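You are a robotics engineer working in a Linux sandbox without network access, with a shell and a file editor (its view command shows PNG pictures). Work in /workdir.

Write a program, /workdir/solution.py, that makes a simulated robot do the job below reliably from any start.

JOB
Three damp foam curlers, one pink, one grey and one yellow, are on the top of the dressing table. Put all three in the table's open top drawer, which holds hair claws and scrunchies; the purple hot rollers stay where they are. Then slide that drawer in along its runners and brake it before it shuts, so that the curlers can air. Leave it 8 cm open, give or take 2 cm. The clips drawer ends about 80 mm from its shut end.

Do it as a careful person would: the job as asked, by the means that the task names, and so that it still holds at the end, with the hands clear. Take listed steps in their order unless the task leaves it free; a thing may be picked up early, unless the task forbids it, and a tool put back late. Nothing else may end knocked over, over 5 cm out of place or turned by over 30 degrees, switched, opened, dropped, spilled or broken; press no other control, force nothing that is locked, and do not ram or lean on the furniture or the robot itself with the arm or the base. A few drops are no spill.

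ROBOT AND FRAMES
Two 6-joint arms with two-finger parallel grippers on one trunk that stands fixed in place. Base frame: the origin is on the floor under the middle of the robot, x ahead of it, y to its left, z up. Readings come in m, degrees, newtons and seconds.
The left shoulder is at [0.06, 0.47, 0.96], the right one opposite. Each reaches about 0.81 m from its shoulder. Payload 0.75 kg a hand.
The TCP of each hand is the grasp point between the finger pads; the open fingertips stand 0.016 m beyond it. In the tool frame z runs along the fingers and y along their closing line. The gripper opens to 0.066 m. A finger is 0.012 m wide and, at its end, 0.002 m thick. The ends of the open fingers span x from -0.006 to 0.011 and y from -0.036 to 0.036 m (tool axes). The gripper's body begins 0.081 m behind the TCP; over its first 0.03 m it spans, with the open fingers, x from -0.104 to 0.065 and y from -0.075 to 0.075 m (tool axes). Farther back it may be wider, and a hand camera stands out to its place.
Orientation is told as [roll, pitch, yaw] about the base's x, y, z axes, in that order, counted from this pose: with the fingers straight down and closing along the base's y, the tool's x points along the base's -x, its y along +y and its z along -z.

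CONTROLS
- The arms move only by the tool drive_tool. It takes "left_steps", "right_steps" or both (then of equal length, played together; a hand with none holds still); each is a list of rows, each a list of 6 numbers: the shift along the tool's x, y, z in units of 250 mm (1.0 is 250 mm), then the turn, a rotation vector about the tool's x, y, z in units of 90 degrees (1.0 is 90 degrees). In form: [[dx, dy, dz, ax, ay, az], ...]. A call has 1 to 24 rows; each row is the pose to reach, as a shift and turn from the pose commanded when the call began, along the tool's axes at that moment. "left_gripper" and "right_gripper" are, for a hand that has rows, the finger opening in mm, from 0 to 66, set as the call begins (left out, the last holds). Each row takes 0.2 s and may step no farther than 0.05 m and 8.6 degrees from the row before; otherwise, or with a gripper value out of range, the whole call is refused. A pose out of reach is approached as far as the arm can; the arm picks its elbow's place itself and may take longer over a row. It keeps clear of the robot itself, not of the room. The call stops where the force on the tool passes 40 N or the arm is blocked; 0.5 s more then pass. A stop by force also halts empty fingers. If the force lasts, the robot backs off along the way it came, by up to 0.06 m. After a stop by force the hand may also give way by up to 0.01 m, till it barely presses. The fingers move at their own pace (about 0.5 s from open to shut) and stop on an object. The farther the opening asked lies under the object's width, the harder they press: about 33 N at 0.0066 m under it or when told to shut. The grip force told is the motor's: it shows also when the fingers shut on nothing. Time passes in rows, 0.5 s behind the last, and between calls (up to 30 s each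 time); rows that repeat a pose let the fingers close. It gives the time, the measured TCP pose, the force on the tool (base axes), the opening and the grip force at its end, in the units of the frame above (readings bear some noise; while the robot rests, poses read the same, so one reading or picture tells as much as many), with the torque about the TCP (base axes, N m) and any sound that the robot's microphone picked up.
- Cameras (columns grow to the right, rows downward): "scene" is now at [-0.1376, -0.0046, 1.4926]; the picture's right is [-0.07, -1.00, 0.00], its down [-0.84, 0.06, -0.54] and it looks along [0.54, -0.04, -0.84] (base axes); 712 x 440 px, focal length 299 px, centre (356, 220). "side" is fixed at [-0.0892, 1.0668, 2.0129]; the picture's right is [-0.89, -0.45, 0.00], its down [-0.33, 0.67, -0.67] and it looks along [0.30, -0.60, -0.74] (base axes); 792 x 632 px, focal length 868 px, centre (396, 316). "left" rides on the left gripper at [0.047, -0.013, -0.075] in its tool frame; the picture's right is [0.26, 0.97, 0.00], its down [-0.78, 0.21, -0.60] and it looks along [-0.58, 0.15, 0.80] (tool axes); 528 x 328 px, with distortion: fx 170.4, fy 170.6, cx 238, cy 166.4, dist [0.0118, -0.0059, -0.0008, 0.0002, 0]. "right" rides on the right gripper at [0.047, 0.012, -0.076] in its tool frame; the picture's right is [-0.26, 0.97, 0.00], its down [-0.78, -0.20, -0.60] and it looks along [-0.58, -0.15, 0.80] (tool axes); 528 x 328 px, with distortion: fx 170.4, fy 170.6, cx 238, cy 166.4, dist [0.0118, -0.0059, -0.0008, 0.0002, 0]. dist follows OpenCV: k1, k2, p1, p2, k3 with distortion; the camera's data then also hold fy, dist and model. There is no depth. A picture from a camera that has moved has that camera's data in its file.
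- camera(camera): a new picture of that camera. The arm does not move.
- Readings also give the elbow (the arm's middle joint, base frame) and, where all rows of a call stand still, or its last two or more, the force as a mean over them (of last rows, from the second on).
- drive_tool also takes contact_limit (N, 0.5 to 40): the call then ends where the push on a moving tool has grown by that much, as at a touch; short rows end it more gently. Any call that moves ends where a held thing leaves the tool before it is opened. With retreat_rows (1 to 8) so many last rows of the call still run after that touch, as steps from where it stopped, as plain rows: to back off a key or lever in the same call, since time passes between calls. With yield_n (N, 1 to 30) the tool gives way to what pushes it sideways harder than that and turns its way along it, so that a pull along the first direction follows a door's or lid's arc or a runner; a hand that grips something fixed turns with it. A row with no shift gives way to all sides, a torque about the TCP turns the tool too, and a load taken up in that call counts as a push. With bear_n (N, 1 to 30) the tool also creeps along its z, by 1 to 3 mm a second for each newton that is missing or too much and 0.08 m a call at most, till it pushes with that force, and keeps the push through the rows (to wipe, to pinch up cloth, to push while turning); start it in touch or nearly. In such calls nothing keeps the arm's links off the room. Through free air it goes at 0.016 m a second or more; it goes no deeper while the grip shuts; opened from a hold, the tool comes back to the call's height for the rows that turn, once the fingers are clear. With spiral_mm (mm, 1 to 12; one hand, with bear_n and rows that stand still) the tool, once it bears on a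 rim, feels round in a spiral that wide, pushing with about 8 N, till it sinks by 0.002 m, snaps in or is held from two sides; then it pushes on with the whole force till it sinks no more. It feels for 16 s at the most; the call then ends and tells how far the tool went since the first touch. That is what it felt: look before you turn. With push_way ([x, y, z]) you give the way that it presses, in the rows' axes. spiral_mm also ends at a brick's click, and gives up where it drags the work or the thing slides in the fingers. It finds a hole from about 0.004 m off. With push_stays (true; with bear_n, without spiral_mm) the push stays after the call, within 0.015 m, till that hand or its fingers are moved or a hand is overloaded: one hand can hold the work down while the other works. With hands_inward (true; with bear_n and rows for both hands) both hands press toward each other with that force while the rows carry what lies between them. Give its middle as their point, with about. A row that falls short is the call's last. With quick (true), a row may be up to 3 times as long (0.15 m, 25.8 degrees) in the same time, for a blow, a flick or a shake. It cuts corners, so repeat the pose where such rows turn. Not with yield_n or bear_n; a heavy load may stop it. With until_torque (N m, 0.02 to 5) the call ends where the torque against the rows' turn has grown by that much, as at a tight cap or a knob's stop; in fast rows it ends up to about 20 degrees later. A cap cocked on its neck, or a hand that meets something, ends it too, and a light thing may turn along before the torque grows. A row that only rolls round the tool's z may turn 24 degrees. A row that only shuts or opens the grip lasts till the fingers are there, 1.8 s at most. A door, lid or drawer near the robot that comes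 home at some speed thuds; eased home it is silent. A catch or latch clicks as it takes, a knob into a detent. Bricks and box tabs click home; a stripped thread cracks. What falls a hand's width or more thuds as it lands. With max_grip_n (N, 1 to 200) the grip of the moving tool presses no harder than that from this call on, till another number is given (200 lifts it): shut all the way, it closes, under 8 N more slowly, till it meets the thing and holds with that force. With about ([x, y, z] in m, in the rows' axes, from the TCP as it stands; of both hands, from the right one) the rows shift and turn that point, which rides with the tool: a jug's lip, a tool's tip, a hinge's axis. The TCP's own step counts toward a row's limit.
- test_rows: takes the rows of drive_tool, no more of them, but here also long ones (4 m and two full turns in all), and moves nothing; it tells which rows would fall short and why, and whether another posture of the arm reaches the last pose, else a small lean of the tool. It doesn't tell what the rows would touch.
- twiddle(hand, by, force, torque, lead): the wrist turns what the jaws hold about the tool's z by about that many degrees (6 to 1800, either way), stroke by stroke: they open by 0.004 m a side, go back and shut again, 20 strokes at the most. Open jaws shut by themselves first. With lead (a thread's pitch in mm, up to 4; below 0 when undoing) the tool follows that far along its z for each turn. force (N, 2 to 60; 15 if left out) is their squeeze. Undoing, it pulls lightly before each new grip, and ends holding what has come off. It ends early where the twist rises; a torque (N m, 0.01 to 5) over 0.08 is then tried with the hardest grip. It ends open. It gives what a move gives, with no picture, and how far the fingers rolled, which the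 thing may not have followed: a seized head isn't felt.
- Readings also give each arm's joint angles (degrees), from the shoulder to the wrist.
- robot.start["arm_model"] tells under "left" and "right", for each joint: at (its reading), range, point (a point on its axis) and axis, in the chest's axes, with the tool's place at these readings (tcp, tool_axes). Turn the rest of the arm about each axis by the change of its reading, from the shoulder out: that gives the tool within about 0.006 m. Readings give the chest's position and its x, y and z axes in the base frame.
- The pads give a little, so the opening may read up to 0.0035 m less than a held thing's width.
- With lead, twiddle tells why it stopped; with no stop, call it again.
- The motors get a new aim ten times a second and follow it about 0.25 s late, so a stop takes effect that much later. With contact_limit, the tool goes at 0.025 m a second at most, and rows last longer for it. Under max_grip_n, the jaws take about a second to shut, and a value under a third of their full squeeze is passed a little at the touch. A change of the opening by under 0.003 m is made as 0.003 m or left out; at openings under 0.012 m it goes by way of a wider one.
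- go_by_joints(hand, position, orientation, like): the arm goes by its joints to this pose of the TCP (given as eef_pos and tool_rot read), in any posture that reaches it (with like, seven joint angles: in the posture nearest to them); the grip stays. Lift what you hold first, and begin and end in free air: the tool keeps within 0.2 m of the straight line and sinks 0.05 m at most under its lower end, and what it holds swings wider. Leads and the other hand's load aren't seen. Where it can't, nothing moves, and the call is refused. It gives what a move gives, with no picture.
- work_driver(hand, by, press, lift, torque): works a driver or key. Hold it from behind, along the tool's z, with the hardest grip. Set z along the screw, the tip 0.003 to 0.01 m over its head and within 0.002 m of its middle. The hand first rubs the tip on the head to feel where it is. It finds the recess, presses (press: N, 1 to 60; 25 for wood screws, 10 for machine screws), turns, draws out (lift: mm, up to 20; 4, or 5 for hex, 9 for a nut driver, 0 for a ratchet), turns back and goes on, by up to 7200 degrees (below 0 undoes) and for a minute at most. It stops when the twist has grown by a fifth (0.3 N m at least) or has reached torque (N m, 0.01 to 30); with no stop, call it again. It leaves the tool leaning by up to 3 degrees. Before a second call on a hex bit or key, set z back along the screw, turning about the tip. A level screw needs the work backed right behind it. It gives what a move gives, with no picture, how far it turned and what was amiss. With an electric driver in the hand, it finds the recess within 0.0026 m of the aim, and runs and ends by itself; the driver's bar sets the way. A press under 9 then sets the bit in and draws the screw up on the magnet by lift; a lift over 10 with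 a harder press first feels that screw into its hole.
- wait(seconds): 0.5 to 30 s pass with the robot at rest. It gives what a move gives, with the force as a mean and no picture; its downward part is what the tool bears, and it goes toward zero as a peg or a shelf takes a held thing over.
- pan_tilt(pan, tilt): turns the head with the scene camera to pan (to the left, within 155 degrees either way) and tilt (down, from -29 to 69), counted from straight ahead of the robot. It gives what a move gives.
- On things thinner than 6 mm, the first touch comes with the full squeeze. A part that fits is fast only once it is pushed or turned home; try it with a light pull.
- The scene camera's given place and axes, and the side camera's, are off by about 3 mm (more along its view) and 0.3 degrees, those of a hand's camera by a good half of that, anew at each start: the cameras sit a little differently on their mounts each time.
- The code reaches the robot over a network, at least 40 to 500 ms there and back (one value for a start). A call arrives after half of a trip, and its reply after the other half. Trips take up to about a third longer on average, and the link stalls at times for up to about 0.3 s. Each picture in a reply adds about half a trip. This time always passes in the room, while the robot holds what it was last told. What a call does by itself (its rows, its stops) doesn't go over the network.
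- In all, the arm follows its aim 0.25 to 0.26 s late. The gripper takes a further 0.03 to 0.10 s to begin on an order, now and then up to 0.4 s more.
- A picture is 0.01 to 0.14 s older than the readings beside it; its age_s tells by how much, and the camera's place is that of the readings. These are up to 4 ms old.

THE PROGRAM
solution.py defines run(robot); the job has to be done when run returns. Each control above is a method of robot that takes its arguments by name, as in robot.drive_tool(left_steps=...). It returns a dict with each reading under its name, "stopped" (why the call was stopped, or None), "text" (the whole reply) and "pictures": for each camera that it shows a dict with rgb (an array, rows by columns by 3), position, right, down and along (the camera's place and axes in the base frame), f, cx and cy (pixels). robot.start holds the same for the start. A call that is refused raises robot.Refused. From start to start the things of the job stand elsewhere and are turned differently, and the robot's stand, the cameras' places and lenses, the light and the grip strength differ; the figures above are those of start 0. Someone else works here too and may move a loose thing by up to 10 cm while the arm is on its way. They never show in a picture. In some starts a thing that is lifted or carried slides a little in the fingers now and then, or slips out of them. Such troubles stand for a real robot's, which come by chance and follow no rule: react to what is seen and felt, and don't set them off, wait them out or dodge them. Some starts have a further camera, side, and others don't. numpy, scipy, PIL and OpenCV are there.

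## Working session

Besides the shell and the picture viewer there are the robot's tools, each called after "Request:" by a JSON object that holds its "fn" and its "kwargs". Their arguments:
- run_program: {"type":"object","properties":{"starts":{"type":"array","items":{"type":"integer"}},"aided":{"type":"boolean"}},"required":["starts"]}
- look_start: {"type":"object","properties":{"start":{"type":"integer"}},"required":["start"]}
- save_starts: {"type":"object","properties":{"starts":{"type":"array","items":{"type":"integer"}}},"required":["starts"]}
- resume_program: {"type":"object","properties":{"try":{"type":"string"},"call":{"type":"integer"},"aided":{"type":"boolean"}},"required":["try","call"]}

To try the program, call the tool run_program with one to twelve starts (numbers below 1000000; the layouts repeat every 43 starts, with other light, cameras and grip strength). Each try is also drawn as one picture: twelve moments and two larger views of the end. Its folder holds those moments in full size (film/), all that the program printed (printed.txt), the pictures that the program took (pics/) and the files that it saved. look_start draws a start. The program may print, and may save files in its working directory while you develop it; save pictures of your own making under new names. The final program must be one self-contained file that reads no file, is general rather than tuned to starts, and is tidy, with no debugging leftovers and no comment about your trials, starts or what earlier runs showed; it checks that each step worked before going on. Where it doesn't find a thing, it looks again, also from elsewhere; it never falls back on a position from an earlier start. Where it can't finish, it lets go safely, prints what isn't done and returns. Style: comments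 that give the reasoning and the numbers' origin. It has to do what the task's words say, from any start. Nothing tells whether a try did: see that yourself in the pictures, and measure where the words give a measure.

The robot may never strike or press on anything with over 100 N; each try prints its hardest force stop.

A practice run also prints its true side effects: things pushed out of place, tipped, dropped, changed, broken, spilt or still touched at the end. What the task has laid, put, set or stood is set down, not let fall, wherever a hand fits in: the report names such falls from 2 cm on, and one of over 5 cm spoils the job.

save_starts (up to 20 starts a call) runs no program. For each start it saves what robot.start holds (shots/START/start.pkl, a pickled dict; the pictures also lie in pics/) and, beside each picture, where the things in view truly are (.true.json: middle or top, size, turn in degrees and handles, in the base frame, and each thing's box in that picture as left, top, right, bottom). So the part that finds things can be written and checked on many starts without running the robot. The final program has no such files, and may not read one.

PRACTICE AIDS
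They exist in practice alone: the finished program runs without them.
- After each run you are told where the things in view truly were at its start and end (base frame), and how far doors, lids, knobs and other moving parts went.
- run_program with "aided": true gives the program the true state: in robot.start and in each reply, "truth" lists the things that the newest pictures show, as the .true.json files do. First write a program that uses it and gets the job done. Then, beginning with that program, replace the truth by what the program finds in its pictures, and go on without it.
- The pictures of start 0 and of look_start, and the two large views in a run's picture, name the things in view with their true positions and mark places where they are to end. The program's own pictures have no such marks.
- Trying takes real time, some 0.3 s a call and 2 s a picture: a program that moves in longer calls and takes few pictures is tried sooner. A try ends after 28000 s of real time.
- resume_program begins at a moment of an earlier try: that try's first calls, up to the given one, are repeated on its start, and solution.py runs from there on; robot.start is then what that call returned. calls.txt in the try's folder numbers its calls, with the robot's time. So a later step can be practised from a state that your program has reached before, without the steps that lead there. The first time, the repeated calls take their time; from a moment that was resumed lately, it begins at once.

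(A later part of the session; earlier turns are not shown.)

```bash
cd /workdir/dev && ls && wc -l core.py && sed -n 1,420p core.py
```

```text
build.sh
col.py
common.py
core.py
dbg.py
ed.py
geo.py
geo2.py
herr.py
hs.py
kin.py
mont.py
p1.py
pv.py
sm.py
t1.py
t2.py
t3.py
t4.py
t5.py
t6.py
t7.py
t8.py
v
x1.py
x2.py
1161 core.py
"""Put three foam curlers into the dressing table's open drawer, then slide the
drawer in until it stands 8 cm open.

The head camera finds the drawer, the curlers and the free room round them. The
arms are soft and read a few degrees wrong, so each grip is aimed with that
hand's own camera. Where the arm that reaches a curler cannot reach the drawer's
free floor, it passes the curler to the other hand above the drawer.
"""
from collections import namedtuple
from itertools import product

import cv2
import numpy as np
from scipy.ndimage import binary_dilation, binary_fill_holes, gaussian_filter1d, map_coordinates
from scipy.optimize import least_squares
from scipy.spatial.transform import Rotation

# Sizes of the furniture and the curlers (m), measured in calibrated pictures.
TOP_Z = 0.860       # the table's top
LIP_Z = 0.835       # the lower edge of that top
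FRONT_Z = 0.823     # the upper edge of the drawer's front
FRONT_THICKNESS = 0.019
SETBACK = 0.031     # shut, the front's inner face lies this far in under the top
WALL_Z = 0.775      # the upper edge of the drawer's wooden box
WALL_HALF = 0.207   # half of that box's outer width
FLOOR_Z = 0.665     # the drawer's floor
RADIUS, LENGTH = 0.0165, 0.062

WANTED_OPENING, OPENING_TOLERANCE = 0.08, 0.02  # the task's figures

# Hues (degrees: middle and spread) once the marble is balanced to white. They end
# short of the hot rollers (302), the hair dryer (10) and the drawer's wood (36).
# Beside the warm marble the grey curler looks bluish.
HUES = {"pink": (342, 23), "grey": (199, 15), "yellow": (54, 11)}

# The arms, from the robot's description and its arm model (m).
SHOULDER = {"left": np.array([0.06, 0.47, 0.96]), "right": np.array([0.06, -0.47, 0.96])}
UPPER_ARM, FOREARM, HAND = 0.306, 0.300, 0.200
WIDE = 0.066        # the gripper's full opening
PAD = np.array([0.002, 0.0, 0.0])  # the middle of the pads' width, from the TCP

# The hand as spheres (x, y, z, radius) in the tool frame, after its stated spans
# and its outline. A finger's y counts from its pad.
FINGER = np.array([[0.002, 0.001, 0.011, 0.006], [0.002, 0.003, 0.000, 0.009],
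                   [0.002, 0.007, -0.018, 0.013], [0.002, 0.012, -0.040, 0.020],
                   [0.002, 0.020, -0.065, 0.025], [-0.005, 0.018, -0.090, 0.028]])
BODY = np.array([[-0.005, 0.02, -0.105, 0.033], [-0.005, -0.02, -0.105, 0.033],
                 [-0.010, 0.00, -0.145, 0.040], [0.000, 0.00, -0.190, 0.040],
                 [0.049, 0.01, -0.078, 0.017], [0.049, -0.01, -0.078, 0.017],
                 [-0.060, 0.00, -0.125, 0.020], [-0.095, 0.00, -0.110, 0.028]])

GRIP_N = 10         # squashes the foam by a third: a firm hold on a few grams
EMPTY = 0.008       # on a curler the fingers stop about 0.02 m apart, never this close
GRIP_INSET = 0.017  # the TCP's way in from a curler's end: each hand gets one half
STAND_OFF = 0.09    # from this far back along the fingers, their camera shows a whole curler
CLEAR_Z = 0.92      # the TCP's height at which a held curler is out of the drawer's mouth
CARRY_Z = 1.02      # a carried curler then clears the things on the top (0.075 m tall)
# Leaning this far toward the robot, the gripper's body is in the middle of the
# drawer's mouth while the curler is over floor that the head camera can see. A
# curler rights itself from twice that: atan(2 RADIUS / LENGTH) is 28 degrees.
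LEAN = 13
BERTH_ROOM = 0.009  # free floor round a stowed curler, for the errors of camera and arm
# The hand's swing at the drawer's front (degrees from straight down). The fingers taper
# by 11 degrees; raised by more they touch with their tips. The camera stays over the handle.
PUSH_PITCH = (15, 48)

UP = np.array([0.0, 0.0, 1.0])
TOOL_Y = np.array([0.0, 1.0, 0.0])


class Mishap(Exception):
    """A step did not work out."""


# ------------------------------------------------------------------ geometry

def unit(vector):
    return vector / np.linalg.norm(vector)


def turn(axis, degrees):
    return Rotation.from_rotvec(np.radians(degrees) * axis).as_matrix()


def heading_of(vector):
    return np.degrees(np.arctan2(vector[1], vector[0]))


def aim(heading, pitch, roll=0):
    """Tool axes (columns) for fingers raised by `pitch` from straight down toward
    `heading`. Unrolled, they close along a level line."""
    return Rotation.from_euler("ZYZ", [heading, 180 - pitch, roll], degrees=True).as_matrix()


def frame_about(axis, side):
    """Axes (columns) whose z is `axis` and whose y lies nearest to `side`."""
    z = unit(axis)
    x = unit(np.cross(side, z))
    return np.column_stack([x, np.cross(z, x), z])


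def grid(*axes):
    return np.stack(np.meshgrid(*axes, indexing="ij"), -1)


class Table:
    """The table's frame: u runs from the top's front edge toward the wall, v from the
    drawer's middle to the left, and z is the base's."""

    def __init__(self, x, y, heading, opening):
        self.origin = np.array([x, y, 0.0])
        self.heading = heading
        self.axes = turn(UP, heading).T
        self.inward, self.leftward = self.axes[:2]
        self.opening = opening

    @property
    def gap(self):
        """The clear width between the drawer's front and the top's edge."""
        return self.opening - SETBACK

    def to_base(self, uvz):
        return np.asarray(uvz) @ self.axes + self.origin

    def from_base(self, points):
        return (points - self.origin) @ self.axes.T


class Curler:
    """A tube along its frame's z. A grip squashes it to `width` along the frame's y."""

    CIRCLE = np.array([(np.cos(a), np.sin(a)) for a in np.radians(np.arange(0, 360, 12))])

    def __init__(self, colour, centre, frame, width=2 * RADIUS):
        self.colour, self.centre, self.frame, self.width = colour, centre, frame, width
        self.match = 0.0  # its overlap (0 to 1) with the patch that it was fitted to

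    @property
    def axis(self):
        return self.frame[:, 2]

    @property
    def upright(self):
        return abs(self.axis[2]) > 0.7

    def into(self, position, axes):
        """The same curler in the frame of a tool with that pose."""
        return Curler(self.colour, (self.centre - position) @ axes, axes.T @ self.frame)

    def distance(self, points):
        local = (points - self.centre) @ self.frame
        beside = np.hypot(local[:, 0], local[:, 1]) - RADIUS
        beyond = abs(local[:, 2]) - LENGTH / 2
        return np.hypot(np.maximum(beside, 0), np.maximum(beyond, 0))

    def rims(self):
        ring = self.CIRCLE * [RADIUS, self.width / 2] @ self.frame[:, :2].T
        return self.centre + np.vstack([ring + self.axis * LENGTH / 2,
                                        ring - self.axis * LENGTH / 2])

    def outline(self, view):
        points = view.project(self.rims())
        return points[cv2.convexHull(np.float32(points), returnPoints=False)[:, 0]]

    def silhouette(self, view):
        corners = np.int32(np.clip(self.outline(view), -2000, 2000) * 16)
        return cv2.fillConvexPoly(np.zeros(view.hue.shape, np.uint8), corners, 1, shift=4) > 0


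# -------------------------------------------------------------------- seeing

class View:
    """A picture with its camera's geometry."""

    def __init__(self, picture, white=None):
        self.rgb = cv2.GaussianBlur(np.float32(picture["rgb"]), (0, 0), 0.8)
        self.origin = np.array(picture["position"], float)
        self.axes = np.array([picture[key] for key in ("right", "down", "along")], float)
        self.focal = np.array([picture["f"], picture.get("fy", picture["f"])])
        # The given centre counts from the first pixel's corner, arrays from its middle.
        self.middle = np.array([picture["cx"], picture["cy"]]) - 0.5
        self.dist = picture.get("dist", np.zeros(5))
        self.balance(self.guess_white() if white is None else white)

    def guess_white(self):
        """The room is warm in colour, so the pixels with most blue are its white ones."""
        pixels = self.rgb[::3, ::3].reshape(-1, 3)
        return np.median(pixels[pixels[:, 2] >= np.percentile(pixels[:, 2], 88)], 0)

    def marble_white(self, table):
        """The colour of the lit half of the top, or None if little of it shows."""
        points = grid(np.arange(0.02, 0.35, 0.01), np.arange(-0.4, 0.6, 0.01), [TOP_Z])
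        points = table.to_base(points.reshape(-1, 3))
        colours = np.column_stack([self.sample(self.rgb[..., k], points) for k in range(3)])
        colours = colours[colours[:, 2] > 60]  # the black arms and fingers are darker
        if len(colours) < 200:
            return None
        return np.median(colours[colours[:, 2] >= np.median(colours[:, 2])], 0)

    def balance(self, white):
        colour = np.float32(self.rgb / white)
        self.blue = colour[..., 2]  # the channel in which wood and white differ most
        self.hue, self.saturation, self.value = cv2.split(cv2.cvtColor(colour, cv2.COLOR_RGB2HSV))
        self.chroma = self.saturation * self.value

    def pixel_size(self, points):
        return np.maximum((points - self.origin) @ self.axes[2], 1e-3) / self.focal[0]

    def project(self, points):
        local = (points - self.origin) @ self.axes.T
        x, y = np.moveaxis(local[..., :2] / np.maximum(local[..., 2:], 1e-3), -1, 0)
        k1, k2, p1, p2, k3 = self.dist
        r2 = np.minimum(x * x + y * y, 4.0)  # the lens model holds only inside the picture
        gain = 1 + k1 * r2 + k2 * r2 ** 2 + k3 * r2 ** 3 + 2 * (p1 * y + p2 * x) * (r2 < 4)
        return self.middle + self.focal * np.stack([x * gain + p2 * r2, y * gain + p1 * r2], -1)

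    def on_level(self, pixels, z):
        """Where the pixels' rays meet a level, leaving out the lens's slight distortion."""
        rays = (pixels - self.middle) / self.focal @ self.axes[:2] + self.axes[2]
        return self.origin + rays * (z - self.origin[2]) / np.minimum(rays[..., 2:], -1e-3)

    def all_on_level(self, z):
        return self.on_level(np.moveaxis(np.indices(self.hue.shape)[::-1], 0, -1), z)

    def sample(self, image, points, outside=0.0):
        """The values of a one-channel image where the given points show in it."""
        pixels = self.project(points)
        return map_coordinates(np.float32(image), [pixels[..., 1], pixels[..., 0]],
                               order=1, cval=outside)

    def foam(self, colour):
        """Pixels of a curler's colour. Its saturation is 0.25 or more, that of marble
        and paint under 0.08; the limit on chroma keeps the grain of black things out.
        The lit rim is paler, and counts where it borders on the full colour."""
        middle, spread = HUES[colour]
        off = abs((self.hue - middle + 180) % 360 - 180) - spread
        full = (off < 0) & (self.saturation > 0.16) & (self.chroma > 0.05)
        pale = (off < 10) & (abs(self.saturation - 0.14) < 0.06) & (self.value > 0.6)
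        return binary_dilation(full, iterations=2, mask=full | pale)

    def wood(self):
        """0 to 1: how much a pixel is like the drawer's wood (saturation 0.35 to 0.5)."""
        return np.clip((self.saturation - 0.1) / 0.2, 0, 1) * (abs(self.hue - 36) < 16)


def edge_offsets(view, image, points, across, reach):
    """For each point, the offset along `across` at which the image rises most steeply,
    and that slope as a rise over 8 mm."""
    steps = np.arange(-reach, reach, 0.0005)
    profiles = view.sample(image, points[:, None] + steps[:, None] * across, np.nan)
    rise = 16 * np.nan_to_num(gaussian_filter1d(profiles, 4, axis=1, order=1))
    return steps[rise.argmax(1)], rise.max(1)


def rough_table(view):
    """Search plan views for the open drawer: a wooden strip of the drawer's width
    between two white ones, the drawer's front and the table's top."""
    cell = 0.006
    steps = np.arange(-0.66, 0.66, cell)  # round a point 0.5 m ahead: all that the arms reach
    plan = grid(steps, steps, [(LIP_Z + FRONT_Z) / 2])[:, :, 0]
    images = view.wood(), np.clip(view.blue / 0.8, 0, 1) * (view.saturation < 0.18)
    half = int(0.18 / cell)  # the box lies lower than this level, so it shows narrower
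    best_score, best = 0.3, None  # a drawer in full view scores about 0.75
    for heading in range(-60, 61, 3):
        frame = Table(0.5, 0.0, heading, 0.0)
        wood, pale = (view.sample(image, frame.to_base(plan)) for image in images)
        # At the strip's right end the wood gives way to the white cabinet.
        end = np.roll(wood, half - 2, 1) * np.roll(1 - wood, half + 3, 1)
        wood, pale = (cv2.blur(image, (2 * half + 1, 3)) for image in (wood, pale))
        near = np.roll(pale, 2, 0) * np.roll(wood, -2, 0)
        far = np.roll(pale, -2, 0) * np.roll(wood, 2, 0)
        total = np.cumsum(wood * end, 0)
        for gap in range(12, 60):  # from 0.07 m to the end of the runners
            score = np.sqrt(abs(near[:-gap] * far[gap:])) * (total[gap:] - total[:-gap]) / gap
            if score.max() > best_score:
                i, j = np.unravel_index(score.argmax(), score.shape)
                x, y, _ = frame.to_base([steps[i + gap], steps[j], 0])
                best_score, best = score.max(), Table(x, y, heading, gap * cell + SETBACK)
    return best


def find_table(view):
    """The table's frame and the drawer's opening, fitted to the top's edge, the drawer's
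    front and its right wall; None if they do not show."""
    table = rough_table(view)
    if table is None:
        return None
    along = np.linspace(-0.18, 0.18, 37)
    for reach in (0.024, 0.012):
        wall = grid(np.linspace(0.055 - table.gap, 0.01, 15), [-WALL_HALF], [WALL_Z])
        edges = [  # points, the way across the edge, the image, whether it moves with the drawer
            (grid([0], along, [LIP_Z]), (1, 0), view.blue, 0),
            (grid([-table.gap], along, [FRONT_Z]), (-1, 0), view.blue, 1),
            (wall, (0, 1), view.wood(), 0)]
        rows, offsets = [], []
        for points, (du, dv), image, moves in edges:
            points = points.reshape(-1, 3)
            offset, rise = edge_offsets(view, image, table.to_base(points),
                                        du * table.inward + dv * table.leftward, reach)
            clear = rise > 0.12
            if clear.mean() < 0.5:
                return None
            rows += [(du, dv, dv * u - du * v, moves) for u, v, _ in points[clear]]
            offsets += list(offset[clear])
        fit = least_squares(lambda x, a, b: a @ x - b, np.zeros(4), loss="soft_l1",
                            f_scale=0.001, args=(np.array(rows), np.array(offsets)))
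        x, y, _ = table.to_base([*fit.x[:2], 0])
        table = Table(x, y, table.heading + np.degrees(fit.x[2]), table.opening + fit.x[3])
    return table if np.mean(abs(fit.fun) < 0.003) > 0.7 else None  # 0.003 m is one pixel


def find_opening(view, table):
    """The opening of a drawer that stands within 0.025 m of where `table` has it; None if
    its front is hidden."""
    points = grid([-table.gap], np.linspace(-0.19, 0.19, 39), [FRONT_Z]).reshape(-1, 3)
    offset, rise = edge_offsets(view, view.blue, table.to_base(points), -table.inward, 0.028)
    # The hand hides a part and adds edges of its own: go by the largest group in line.
    in_line = (abs(offset[:, None] - offset) < 0.002) & (rise > 0.12) & (abs(offset) < 0.025)
    group = in_line[in_line.sum(1).argmax()]
    return table.opening + np.median(offset[group]) if group.mean() > 0.33 else None


def patches(view, colour):
    """The connected patches of a curler's colour, with the tube's dark hole filled."""
    square = np.ones((3, 3))
    mask = cv2.morphologyEx(np.uint8(view.foam(colour)), cv2.MORPH_CLOSE, square)
    mask = cv2.morphologyEx(np.uint8(binary_fill_holes(mask)), cv2.MORPH_OPEN, square)
    count, labels, stats, _ = cv2.connectedComponentsWithStats(mask)
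    return [labels == k for k in range(1, count) if stats[k, cv2.CC_STAT_AREA] >= 30]


def outside_by(outline, points):
    """Signed distances (pixels) of points from a convex outline."""
    sides = np.roll(outline, -1, 0) - outline
    normals = sides[:, ::-1] * [1, -1] / (np.linalg.norm(sides, axis=1, keepdims=True) + 1e-9)
    return (points @ normals.T - (outline * normals).sum(1)).max(1)


def fit_curler(view, patch, guess, doubt):
    """Move the guess till its outline lies on the patch's border. `doubt` is how far the
    guess may be off: along its x, y and z (m) and about its x and y (degrees)."""
    # Black fingers, the other curlers and the picture's frame may hide a part. A border
    # against them tells little more than that the curler reaches at least so far.
    cover = (view.value < 0.33) & (view.chroma < 0.05)
    for colour in HUES.keys() - {guess.colour}:
        cover |= view.foam(colour) & (view.chroma > 0.12)
    cover[[0, -1]] = cover[:, [0, -1]] = True
    cover &= ~patch
    border = np.vstack([np.argwhere(patch[1:] != patch[:-1]) + [0.5, 0],
                        np.argwhere(patch[:, 1:] != patch[:, :-1]) + [0, 0.5]])
    hidden = binary_dilation(cover, iterations=3)[tuple(np.int32(border).T)]
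    weight = np.sqrt(40 / len(border))  # neighbours err together: count 40 free points

    def moved(x):
        x = x * doubt
        tilt = Rotation.from_rotvec([*x[3:], 0], degrees=True).as_matrix()
        return Curler(guess.colour, guess.centre + guess.frame @ x[:3], guess.frame @ tilt,
                      guess.width)

    def misfit(x, stray):
        # Blur carries the colour about 0.7 pixels past the true outline.
        miss = outside_by(moved(x).outline(view), border[:, ::-1]) - 0.7
        miss = np.where(hidden & (miss < 0), 0.3 * miss, miss)
        return np.append(weight * miss / (1 + (miss / stray) ** 2) ** 0.42, x)

    x = np.zeros(5)
    for stray in (5.0, 1.2):  # pixels from which on a border point loses its say
        x = least_squares(misfit, x, args=(stray,), max_nfev=25, ftol=1e-4).x
    curler = moved(x)
    shape = curler.silhouette(view) & ~cover
    curler.match = (shape & patch).sum() / (shape | patch).sum()
    return curler


def hole_darkness(view, curler):
    """0 to 1: how much darker the middle of the near end is than the rim round it."""
    toward = np.sign(curler.axis @ (view.origin - curler.centre))
    end = curler.centre + curler.axis * toward * LENGTH / 2
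    ring = Curler.CIRCLE @ curler.frame[:, :2].T * RADIUS
    hole, rim = (view.sample(view.value, end + ring * share).mean() for share in (0.3, 0.85))
    return np.clip(1 - hole / max(rim, 0.01), 0, 1)


def find_resting(view, colour, level, region, slack):
    """The curler of that colour that stands or lies on a level, at a place for which
    `region` holds, or None. `slack` is the camera's error in height (m) and in tilt."""
    height, tilt = slack
    best_score, best = 0.0, None
    for patch in patches(view, colour):
        pixel = np.argwhere(patch).mean(0)[::-1]
        centre = view.on_level(pixel, level + LENGTH / 2)
        # A side view has 2 RADIUS LENGTH; an end view or a half hidden one has less, and
        # wide lenses stretch what lies near their edge.
        size = patch.sum() * view.pixel_size(centre) ** 2 / (2 * RADIUS * LENGTH)
        if not (region(centre) and 0.25 < size < 4):
            continue
        fits = [fit_curler(view, patch, Curler(colour, centre, np.eye(3)),
                           (0.03, 0.03, height, tilt, tilt))]
        for heading in (0, 60, 120):
            lying = Curler(colour, view.on_level(pixel, level + RADIUS),
                           frame_about(turn(UP, heading)[:, 0], UP))
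            fits.append(fit_curler(view, patch, lying, (0.03, height, 0.03, tilt, 60)))
        for curler in fits:
            # Standing, or lying along the view, it has much the same outline: the place
            # of the hole decides, and in doubt it still stands.
            score = curler.match + 0.4 * hole_darkness(view, curler) + 0.04 * curler.upright
            if curler.match > 0.65 and score > best_score:
                best_score, best = score, curler
    return best


def find_near(view, guess, doubt):
    """The curler where it shows about as guessed, or None."""
    shape = binary_dilation(guess.silhouette(view), iterations=20)
    least = 0.3 * guess.silhouette(view).sum()
    fits = [fit_curler(view, patch, guess, doubt) for patch in patches(view, guess.colour)
            if patch.sum() > least and (patch & shape).any()]
    return max((fit for fit in fits if fit.match > 0.75), key=lambda fit: fit.match, default=None)
```

```bash
cd /workdir/dev && sed -n 420,820p core.py
```

```text
class Clutter:
    """The room that is left by the things which stand on a level, from one view."""

    def __init__(self, view, taken, level):
        self.view, self.level = view, level
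        taken = cv2.medianBlur(np.uint8(taken), 3)
        self.pixels = cv2.distanceTransform(1 - taken, cv2.DIST_L2, 5)

    def room(self, points):
        """Things rise from the level, so a point is as free as the freest point that
        shows on the plumb line under it."""
        line = np.repeat(points[:, None], 5, 1)
        line[..., 2] = np.linspace(self.level, points[:, 2], 5).T
        return (self.view.sample(self.pixels, line, 10) * self.view.pixel_size(line)).max(1)


def top_clutter(view, table, curlers):
    """All on the top that is coloured or dark, but for the curlers, whose shape is known."""
    taken = (view.saturation > 0.14) | (view.value < 0.45)
    taken &= table.from_base(view.all_on_level(TOP_Z))[..., 0] > 0
    for curler in curlers:
        taken &= ~binary_dilation(curler.silhouette(view), iterations=3)
    return Clutter(view, taken, TOP_Z)


def drawer_clutter(view, table):
    """All that shows through the drawer's mouth and is not its wood."""
    u = table.from_base(view.all_on_level(FRONT_Z))[..., 0]
    taken = (abs(view.hue - 35) > 9) | (view.saturation < 0.22) | (view.value < 0.15)
    return Clutter(view, taken & (u > 0.006 - table.gap) & (u < 0), FLOOR_Z)


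# -------------------------------------------------------------------- moving

class Arm:
    """One arm, with the curler that it holds (in the tool frame), if any."""

    def __init__(self, robot, readings, side):
        self.robot, self.readings, self.side = robot, readings, side
        self.shoulder = SHOULDER[side]
        self.outward = np.sign(self.shoulder[1])
        self.held = None
        self.reach = UPPER_ARM + FOREARM - 0.01  # a straight arm could not correct itself

    @property
    def position(self):
        return np.array(self.readings[self.side + "_eef_pos"])

    @property
    def axes(self):
        angles = self.readings[self.side + "_tool_rot"]
        return Rotation.from_euler("xyz", angles, degrees=True).as_matrix() @ aim(0, 0)

    @property
    def opening(self):
        return self.readings[self.side + "_opening"]

    def spare_reach(self, position, axes):
        """How much farther out the wrist could be; negative if the pose is not to be had."""
        wrist = position - HAND * axes[:, 2] - self.shoulder
        span = np.linalg.norm(wrist)
        spare = self.reach - span
        if spare < 0 or np.hypot(*wrist[:2]) < 0.06:
            return -1.0
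        rise = np.arcsin(wrist[2] / span)
        bend = np.arccos(span / (UPPER_ARM + FOREARM))  # the two links are nearly alike
        forearm = aim(heading_of(wrist), 90 + np.degrees(rise - bend))[:, 2]
        flex = np.degrees(np.arccos(np.clip(forearm @ axes[:, 2], -1, 1)))
        # The shoulder's range ends with the upper arm 9 degrees above level and the
        # wrist's at 126. Near a straight wrist the forearm would spin: 0.001 m a degree.
        if np.degrees(rise + bend) < 12 or flex > 120:
            return -1.0
        return min(spare, 0.001 * (flex - 12))

    def drive(self, rows, **options):
        self.readings.update(self.robot.drive_tool(**{self.side + "_steps": rows}, **options))
        return self.readings["stopped"]

    def move(self, position, axes=None, step=0.04):
        """Go straight to a pose, by `step` a row at most.

        The rows are reckoned from the measured pose but added to the commanded one,
        so the command keeps the lead that the soft joints need."""
        axes = self.axes if axes is None else axes
        shift = (position - self.position) @ self.axes
        twist = Rotation.from_matrix(self.axes.T @ axes).as_rotvec(degrees=True)
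        # Easing in and out makes the middle rows 1.3 times as long as the mean.
        count = int(1.3 * max(np.linalg.norm(shift) / step, np.linalg.norm(twist) / 8.3)) + 1
        if count > 24:
            halfway = self.axes @ Rotation.from_rotvec(twist / 2, degrees=True).as_matrix()
            self.move((self.position + position) / 2, halfway, step)
            self.move(position, axes, step)
            return
        time = np.arange(1, count + 1) / count
        share = time - 0.3 * np.sin(2 * np.pi * time) / (2 * np.pi)
        stopped = self.drive(np.outer(share, np.append(shift / 0.25, twist / 90)).tolist())
        self.check_hold()
        if stopped:
            # Near full stretch, the joints' friction alone can read as an overload.
            spare = self.spare_reach(self.position, self.axes)
            if "force" in stopped and 0 < spare < 0.025:
                self.reach = max(self.reach - spare - 0.004, 0.57)
            raise Mishap(f"the {self.side} arm was {stopped}")

    def lower(self, position, axes):
        """Go down to a pose, or till the hand bears on something. Returns the height left.

        The force reading swings by 40 N where the elbow reverses, so a touch is told by
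        the lag instead. The soft arm presses by about 0.5 N for each mm of it."""
        lag = 0.0
        while (rest := self.position[2] - position[2]) > 0.004 and lag < 0.018:
            goal = position + max(rest - 0.022, 0) * UP
            self.move(goal, axes, step=0.008)
            lag = max(lag + self.position[2] - goal[2], 0)
        return rest

    def set_fingers(self, opening, rows=1):
        self.drive([[0.0] * 6] * rows, max_grip_n=GRIP_N,
                   **{self.side + "_gripper": round(1000 * opening)})

    def grip(self, curler):
        """Shut the fingers on a curler; its axis is to point to the end that stays free."""
        self.set_fingers(0, rows=8)  # the foam goes on yielding for a second
        held = curler.into(self.position, self.axes)
        flat = [1, 0, 1]  # the pads bring it into their middle plane
        self.held = Curler(held.colour, held.centre * flat, frame_about(held.axis * flat, TOOL_Y))
        self.check_hold()

    def release(self, opening=WIDE):
        self.held = None
        self.set_fingers(opening)

    def check_hold(self):
        if self.held and self.opening < EMPTY:
            colour, self.held = self.held.colour, None
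            raise Mishap(f"the {colour} curler is not in the {self.side} hand")

    def still_holds(self):
        """Shut the fingers anew and tell whether there is a curler between them."""
        if self.held:
            self.set_fingers(0, rows=4)
            if self.opening < EMPTY:
                self.held = None
        return self.held is not None

    def load(self):
        """The held curler in the base frame. The pads give by about 0.002 m."""
        return Curler(self.held.colour, self.position + self.axes @ self.held.centre,
                      self.axes @ self.held.frame, self.opening + 0.002)

    def park(self):
        """Draw the hand in, high beside its shoulder, where it hides nothing of the work."""
        place = self.shoulder + [0.2, 0.13 * self.outward, 0.17]
        if np.linalg.norm(place - self.position) < 0.03:
            return
        if self.position[2] < CLEAR_Z - 0.01:  # first up, out of the drawer or from among things
            self.move(np.append(self.position[:2], max(CLEAR_Z, self.position[2] + 0.05)))
        self.move(place, aim(0, 0))


# ------------------------------------------------------------------ planning

Grasp = namedtuple("Grasp", "arm curler axes opening score")
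Berth = namedtuple("Berth", "position axes tilt score")


def grip_point(curler, axes):
    """The TCP's place for a grip on the half that the curler's axis points away from."""
    return curler.centre - curler.axis * (LENGTH / 2 - GRIP_INSET) - axes @ PAD


def pointing_from(curler, axes):
    """The same curler, with its axis pointing away from a hand that has those axes."""
    flip = 1 if curler.axis @ axes[:, 2] > 0 else -1
    return Curler(curler.colour, curler.centre, curler.frame * [flip, 1, flip], curler.width)


def pick_point(curler, axes):
    """The grip point on the table. The fingertips reach as far past the TCP as a lying
    curler's axis is high, so there they stay 0.006 m short."""
    point = grip_point(pointing_from(curler, axes), axes)
    return point if curler.upright else point - 0.006 * axes[:, 2]


def hand_spheres(position, axes, opening):
    finger = FINGER + [0, opening / 2, 0, 0]
    spheres = np.vstack([finger, finger * [1, -1, 1, 1], BODY])
    return position + spheres[:, :3] @ axes.T, spheres[:, 3]


def grasp_choices(arm, curler):
    """Tool axes that take the curler by its sides, each with a cost in m of clearance.

    The hand comes from the robot's side and is always raised a little. That keeps its
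    bracket from hanging over what stands behind the curlers, and adds to the reach."""
    radial = heading_of(curler.centre - arm.shoulder)
    if curler.upright:
        for swing, pitch in product(range(-45, 46, 15), range(25, 71, 5)):
            yield aim(radial + swing, pitch), 1e-4 * (abs(swing) + abs(pitch - 30))
        return
    for end, skew, pitch, lean in product((1, -1), (0, -15, 15, -30, 30), (20, 32, 45),
                                          (0, -12, 12, -22, 22)):
        heading = heading_of(end * curler.axis) + skew  # the closing pads turn it by the skew
        if np.cos(np.radians(heading - radial)) > -0.2:
            cost = 3e-4 * abs(skew) + 3e-4 * abs(lean) + 1e-4 * abs(pitch - 32)
            yield turn(curler.axis, lean) @ aim(heading, pitch), cost


def hover_point(arm, point, axes):
    """Back along the fingers and up to the carrying height: within reach if `point` is."""
    hover = np.append((point - STAND_OFF * axes[:, 2])[:2], CARRY_Z)
    homeward = unit((arm.shoulder - hover) * [1, 1, 0])
    choices = (hover + back * homeward for back in np.arange(0, 0.1, 0.01))
    return next((place for place in choices if arm.spare_reach(place, axes) > 0.01), hover)


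def plan_grasp(arm, curler, others, clutter):
    """The grasp within reach that keeps the hand clearest of other things, or None."""
    best = None
    for axes, cost in grasp_choices(arm, curler):
        point = pick_point(curler, axes)
        way_in = [point - back * axes[:, 2] for back in np.linspace(0, STAND_OFF, 4)]
        spare = min(arm.spare_reach(place, axes) for place in way_in)
        if spare < 0:
            continue
        for opening in (WIDE, 0.052):
            centres, radii = map(np.concatenate, zip(*(hand_spheres(place, axes, opening)
                                                       for place in way_in)))
            gaps = [clutter.room(centres)] + [other.distance(centres) for other in others]
            room = (np.min(gaps, 0) - radii).min()
            into_top = min((centres[:, 2] - radii).min() - TOP_Z, 0)
            # 0.02 m covers the errors of camera and arm; more room adds nothing.
            score = (min(room, 0.02) + into_top + 0.4 * min(spare, 0.025) - cost
                     - 0.2 * (WIDE - opening))
            if best is None or score > best.score:
                best = Grasp(arm, curler, axes, opening, score)
    return best


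def plan_berth(arm, holds, table, clutter, stowed):
    """Where and how the arm can set a curler on the drawer's floor, or None. `holds` lists
    the hand's possible tilts, each with the curler as it would lie in the hand.

    The gripper is 0.18 m across its cameras but under 0.14 m along its closing line
    while it holds a curler, so only that line fits across the drawer's mouth."""
    heading = table.heading - 90 * arm.outward
    # The gripper's widest part is 0.135 m above the foot of a held curler.
    u = -table.gap / 2 + 0.135 * np.sin(np.radians(LEAN))

    def floor_room(v):
        spot = table.to_base([[u, v, FLOOR_Z]])
        return np.min([clutter.room(spot)]
                      + [other.distance(spot + RADIUS * UP) for other in stowed]) - RADIUS

    best = None
    for tilt, held in holds:
        slope = np.degrees(np.arccos(min(abs(aim(0, tilt)[2] @ held.axis), 1)))
        stands = slope < 20
        axes = turn(table.leftward, -LEAN) @ aim(heading, tilt)
        foot = axes @ (held.centre + stands * held.axis * LENGTH / 2)
        foot[2] = (held.rims() @ axes[2]).min()
        askew = max(min(slope, 90 - slope) - 8, 0)  # from 8 degrees it settles gently
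        for v in np.arange(-0.15, 0.151, 0.005):
            position = table.to_base([u, v, FLOOR_Z]) - foot
            spare = min(arm.spare_reach(np.append(position[:2], z), axes)
                        for z in (position[2] - 0.01, WALL_Z, CLEAR_Z))
            centres, radii = hand_spheres(position, axes, WIDE)
            low = centres[:, 2] - radii < WALL_Z + 0.02
            outermost = (abs(table.from_base(centres[low])[:, 1]) + radii[low]).max()
            if spare < 0 or outermost > WALL_HALF - 0.03:
                continue
            room = min([floor_room(v + along) for along in ([0] if stands else [-0.02, 0, 0.02])]
                       + [(other.distance(centres) - radii).min() for other in stowed])
            # Room counts most. Then fill the row tightly from the left, the curlers' side,
            # where the next one would find room too.
            score = (4 * min(room, BERTH_ROOM) + min(floor_room(v - 0.045), BERTH_ROOM) + 0.08 * v
                     + 0.3 * min(spare, 0.02) - 4e-4 * askew - 1e-4 * abs(tilt))
            if best is None or score > best.score:
                best = Berth(position, axes, tilt, score)
    return best


def upright_hold(tilt):
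    """How a hand that is raised by `tilt` holds an upright curler, in the tool frame."""
    frame = turn(TOOL_Y, tilt)
    return Curler(None, PAD + frame[:, 2] * (LENGTH / 2 - GRIP_INSET), frame)


# ------------------------------------------------------------------- the job

class Job:
    HEAD_SLACK = (0.001, 0.3)  # the head camera is too far off to tell height by size
    HAND_SLACK = (0.007, 4.0)  # the arms' stated errors: some millimetres, 2 to 6 degrees

    def __init__(self, robot):
        self.robot = robot
        self.readings = dict(robot.start)
        self.arms = [Arm(robot, self.readings, side) for side in ("left", "right")]
        self.whites = {}
        self.table = self.top = self.floor = None
        self.waiting = {}  # the curlers that are seen on the top, by colour
        self.stowed = {}   # those in the drawer

    # ---- looking

    def look(self, camera):
        """A new view. Each camera's colour cast is taken from the marble once."""
        picture = self.robot.camera(camera=camera)["pictures"][camera]
        view = View(picture, self.whites.get(camera))
        if self.table and camera not in self.whites:
            white = view.marble_white(self.table)
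            if white is not None:
                self.whites[camera] = white
                view.balance(white)
        return view

    def face(self, point):
        """Turn the head camera, which sits about at (-0.13, 0, 1.5), to a point."""
        sight = point - [-0.13, 0.0, 1.5]
        tilt = np.degrees(np.arcsin(-unit(sight)[2]))
        self.robot.pan_tilt(pan=float(heading_of(sight)), tilt=float(min(tilt, 68)))

    def face_work(self):
        self.face(self.table.to_base([0.0, 0.15, TOP_Z]))

    def locate_table(self):
        for arm in self.arms:
            arm.park()
        for y in (0.1, 0.45, -0.3, 0.25, -0.1):
            self.face(np.array([0.5, y, TOP_Z]))
            self.table = find_table(self.look("scene"))
            if self.table:
                self.face_work()
                return
        raise Mishap("the open drawer was not found")

    def on_top(self, point):
        u, v, _ = self.table.from_base(point)
        return -0.015 < u < 0.45 and -0.3 < v < 0.9

    def in_drawer(self, point):
        u, v, _ = self.table.from_base(point)
        return -self.table.gap < u < 0.2 and abs(v) < WALL_HALF

    def missing(self):
        return [c for c in HUES if c not in self.waiting and c not in self.stowed]

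    def survey(self):
        """With the arms out of the way, see what is on the top and in the drawer."""
        for arm in self.arms:
            arm.park()
        view = self.look("scene")
        self.table = find_table(view) or self.table
        # A curler counts as stowed while its colour shows within 0.04 m (12 pixels) of its berth.
        self.stowed = {colour: curler for colour, curler in self.stowed.items() if 20 < np.sum(
            view.foam(colour) & binary_dilation(curler.silhouette(view), iterations=12))}
        self.waiting = {}
        for colour in self.missing():
            if curler := find_resting(view, colour, TOP_Z, self.on_top, self.HEAD_SLACK):
                self.waiting[colour] = curler
        self.top = top_clutter(view, self.table, self.waiting.values())
        self.floor = drawer_clutter(view, self.table)
        if not self.waiting and self.missing():
            self.search()

    def search(self):
        """Look for missing curlers with the hands' cameras: over the top, and only then in
        the drawer, where a scrunchie might pass for one."""
        for u, v in ((0.1, 0.25), (0.1, 0.45), (0.05, 0.65), (0.05, 0.0), (-0.08, 0.0)):
            place = self.table.to_base([u, v, CARRY_Z])
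            arm = min(self.arms, key=lambda arm: np.linalg.norm(place - arm.shoulder))
            axes = aim(heading_of(place - arm.shoulder), 25)
            place = hover_point(arm, place, axes)
            if arm.spare_reach(place, axes) < 0:
                continue
            self.other(arm).park()
            arm.move(place, axes)
            view = self.look(arm.side)
            for colour in self.missing():
                if curler := find_resting(view, colour, TOP_Z, self.on_top, self.HAND_SLACK):
                    self.waiting[colour] = curler
                elif u < 0 and (curler := find_resting(view, colour, FLOOR_Z, self.in_drawer,
                                                       self.HAND_SLACK)):
                    self.stowed[colour] = curler
            if self.waiting:
                return
        for arm in self.arms:
            arm.park()

    # ---- taking a curler from the top

    def choose_grasp(self):
        """The clearest grasp; among equals the nearest, which frees the way to the others."""
        grasps = []
        for arm, curler in product(self.arms, self.waiting.values()):
            others = [other for other in self.waiting.values() if other is not curler]
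            if grasp := plan_grasp(arm, curler, others, self.top):
                grasps.append(grasp)
        if not grasps:
            raise Mishap("no curler on the top is within reach")
```

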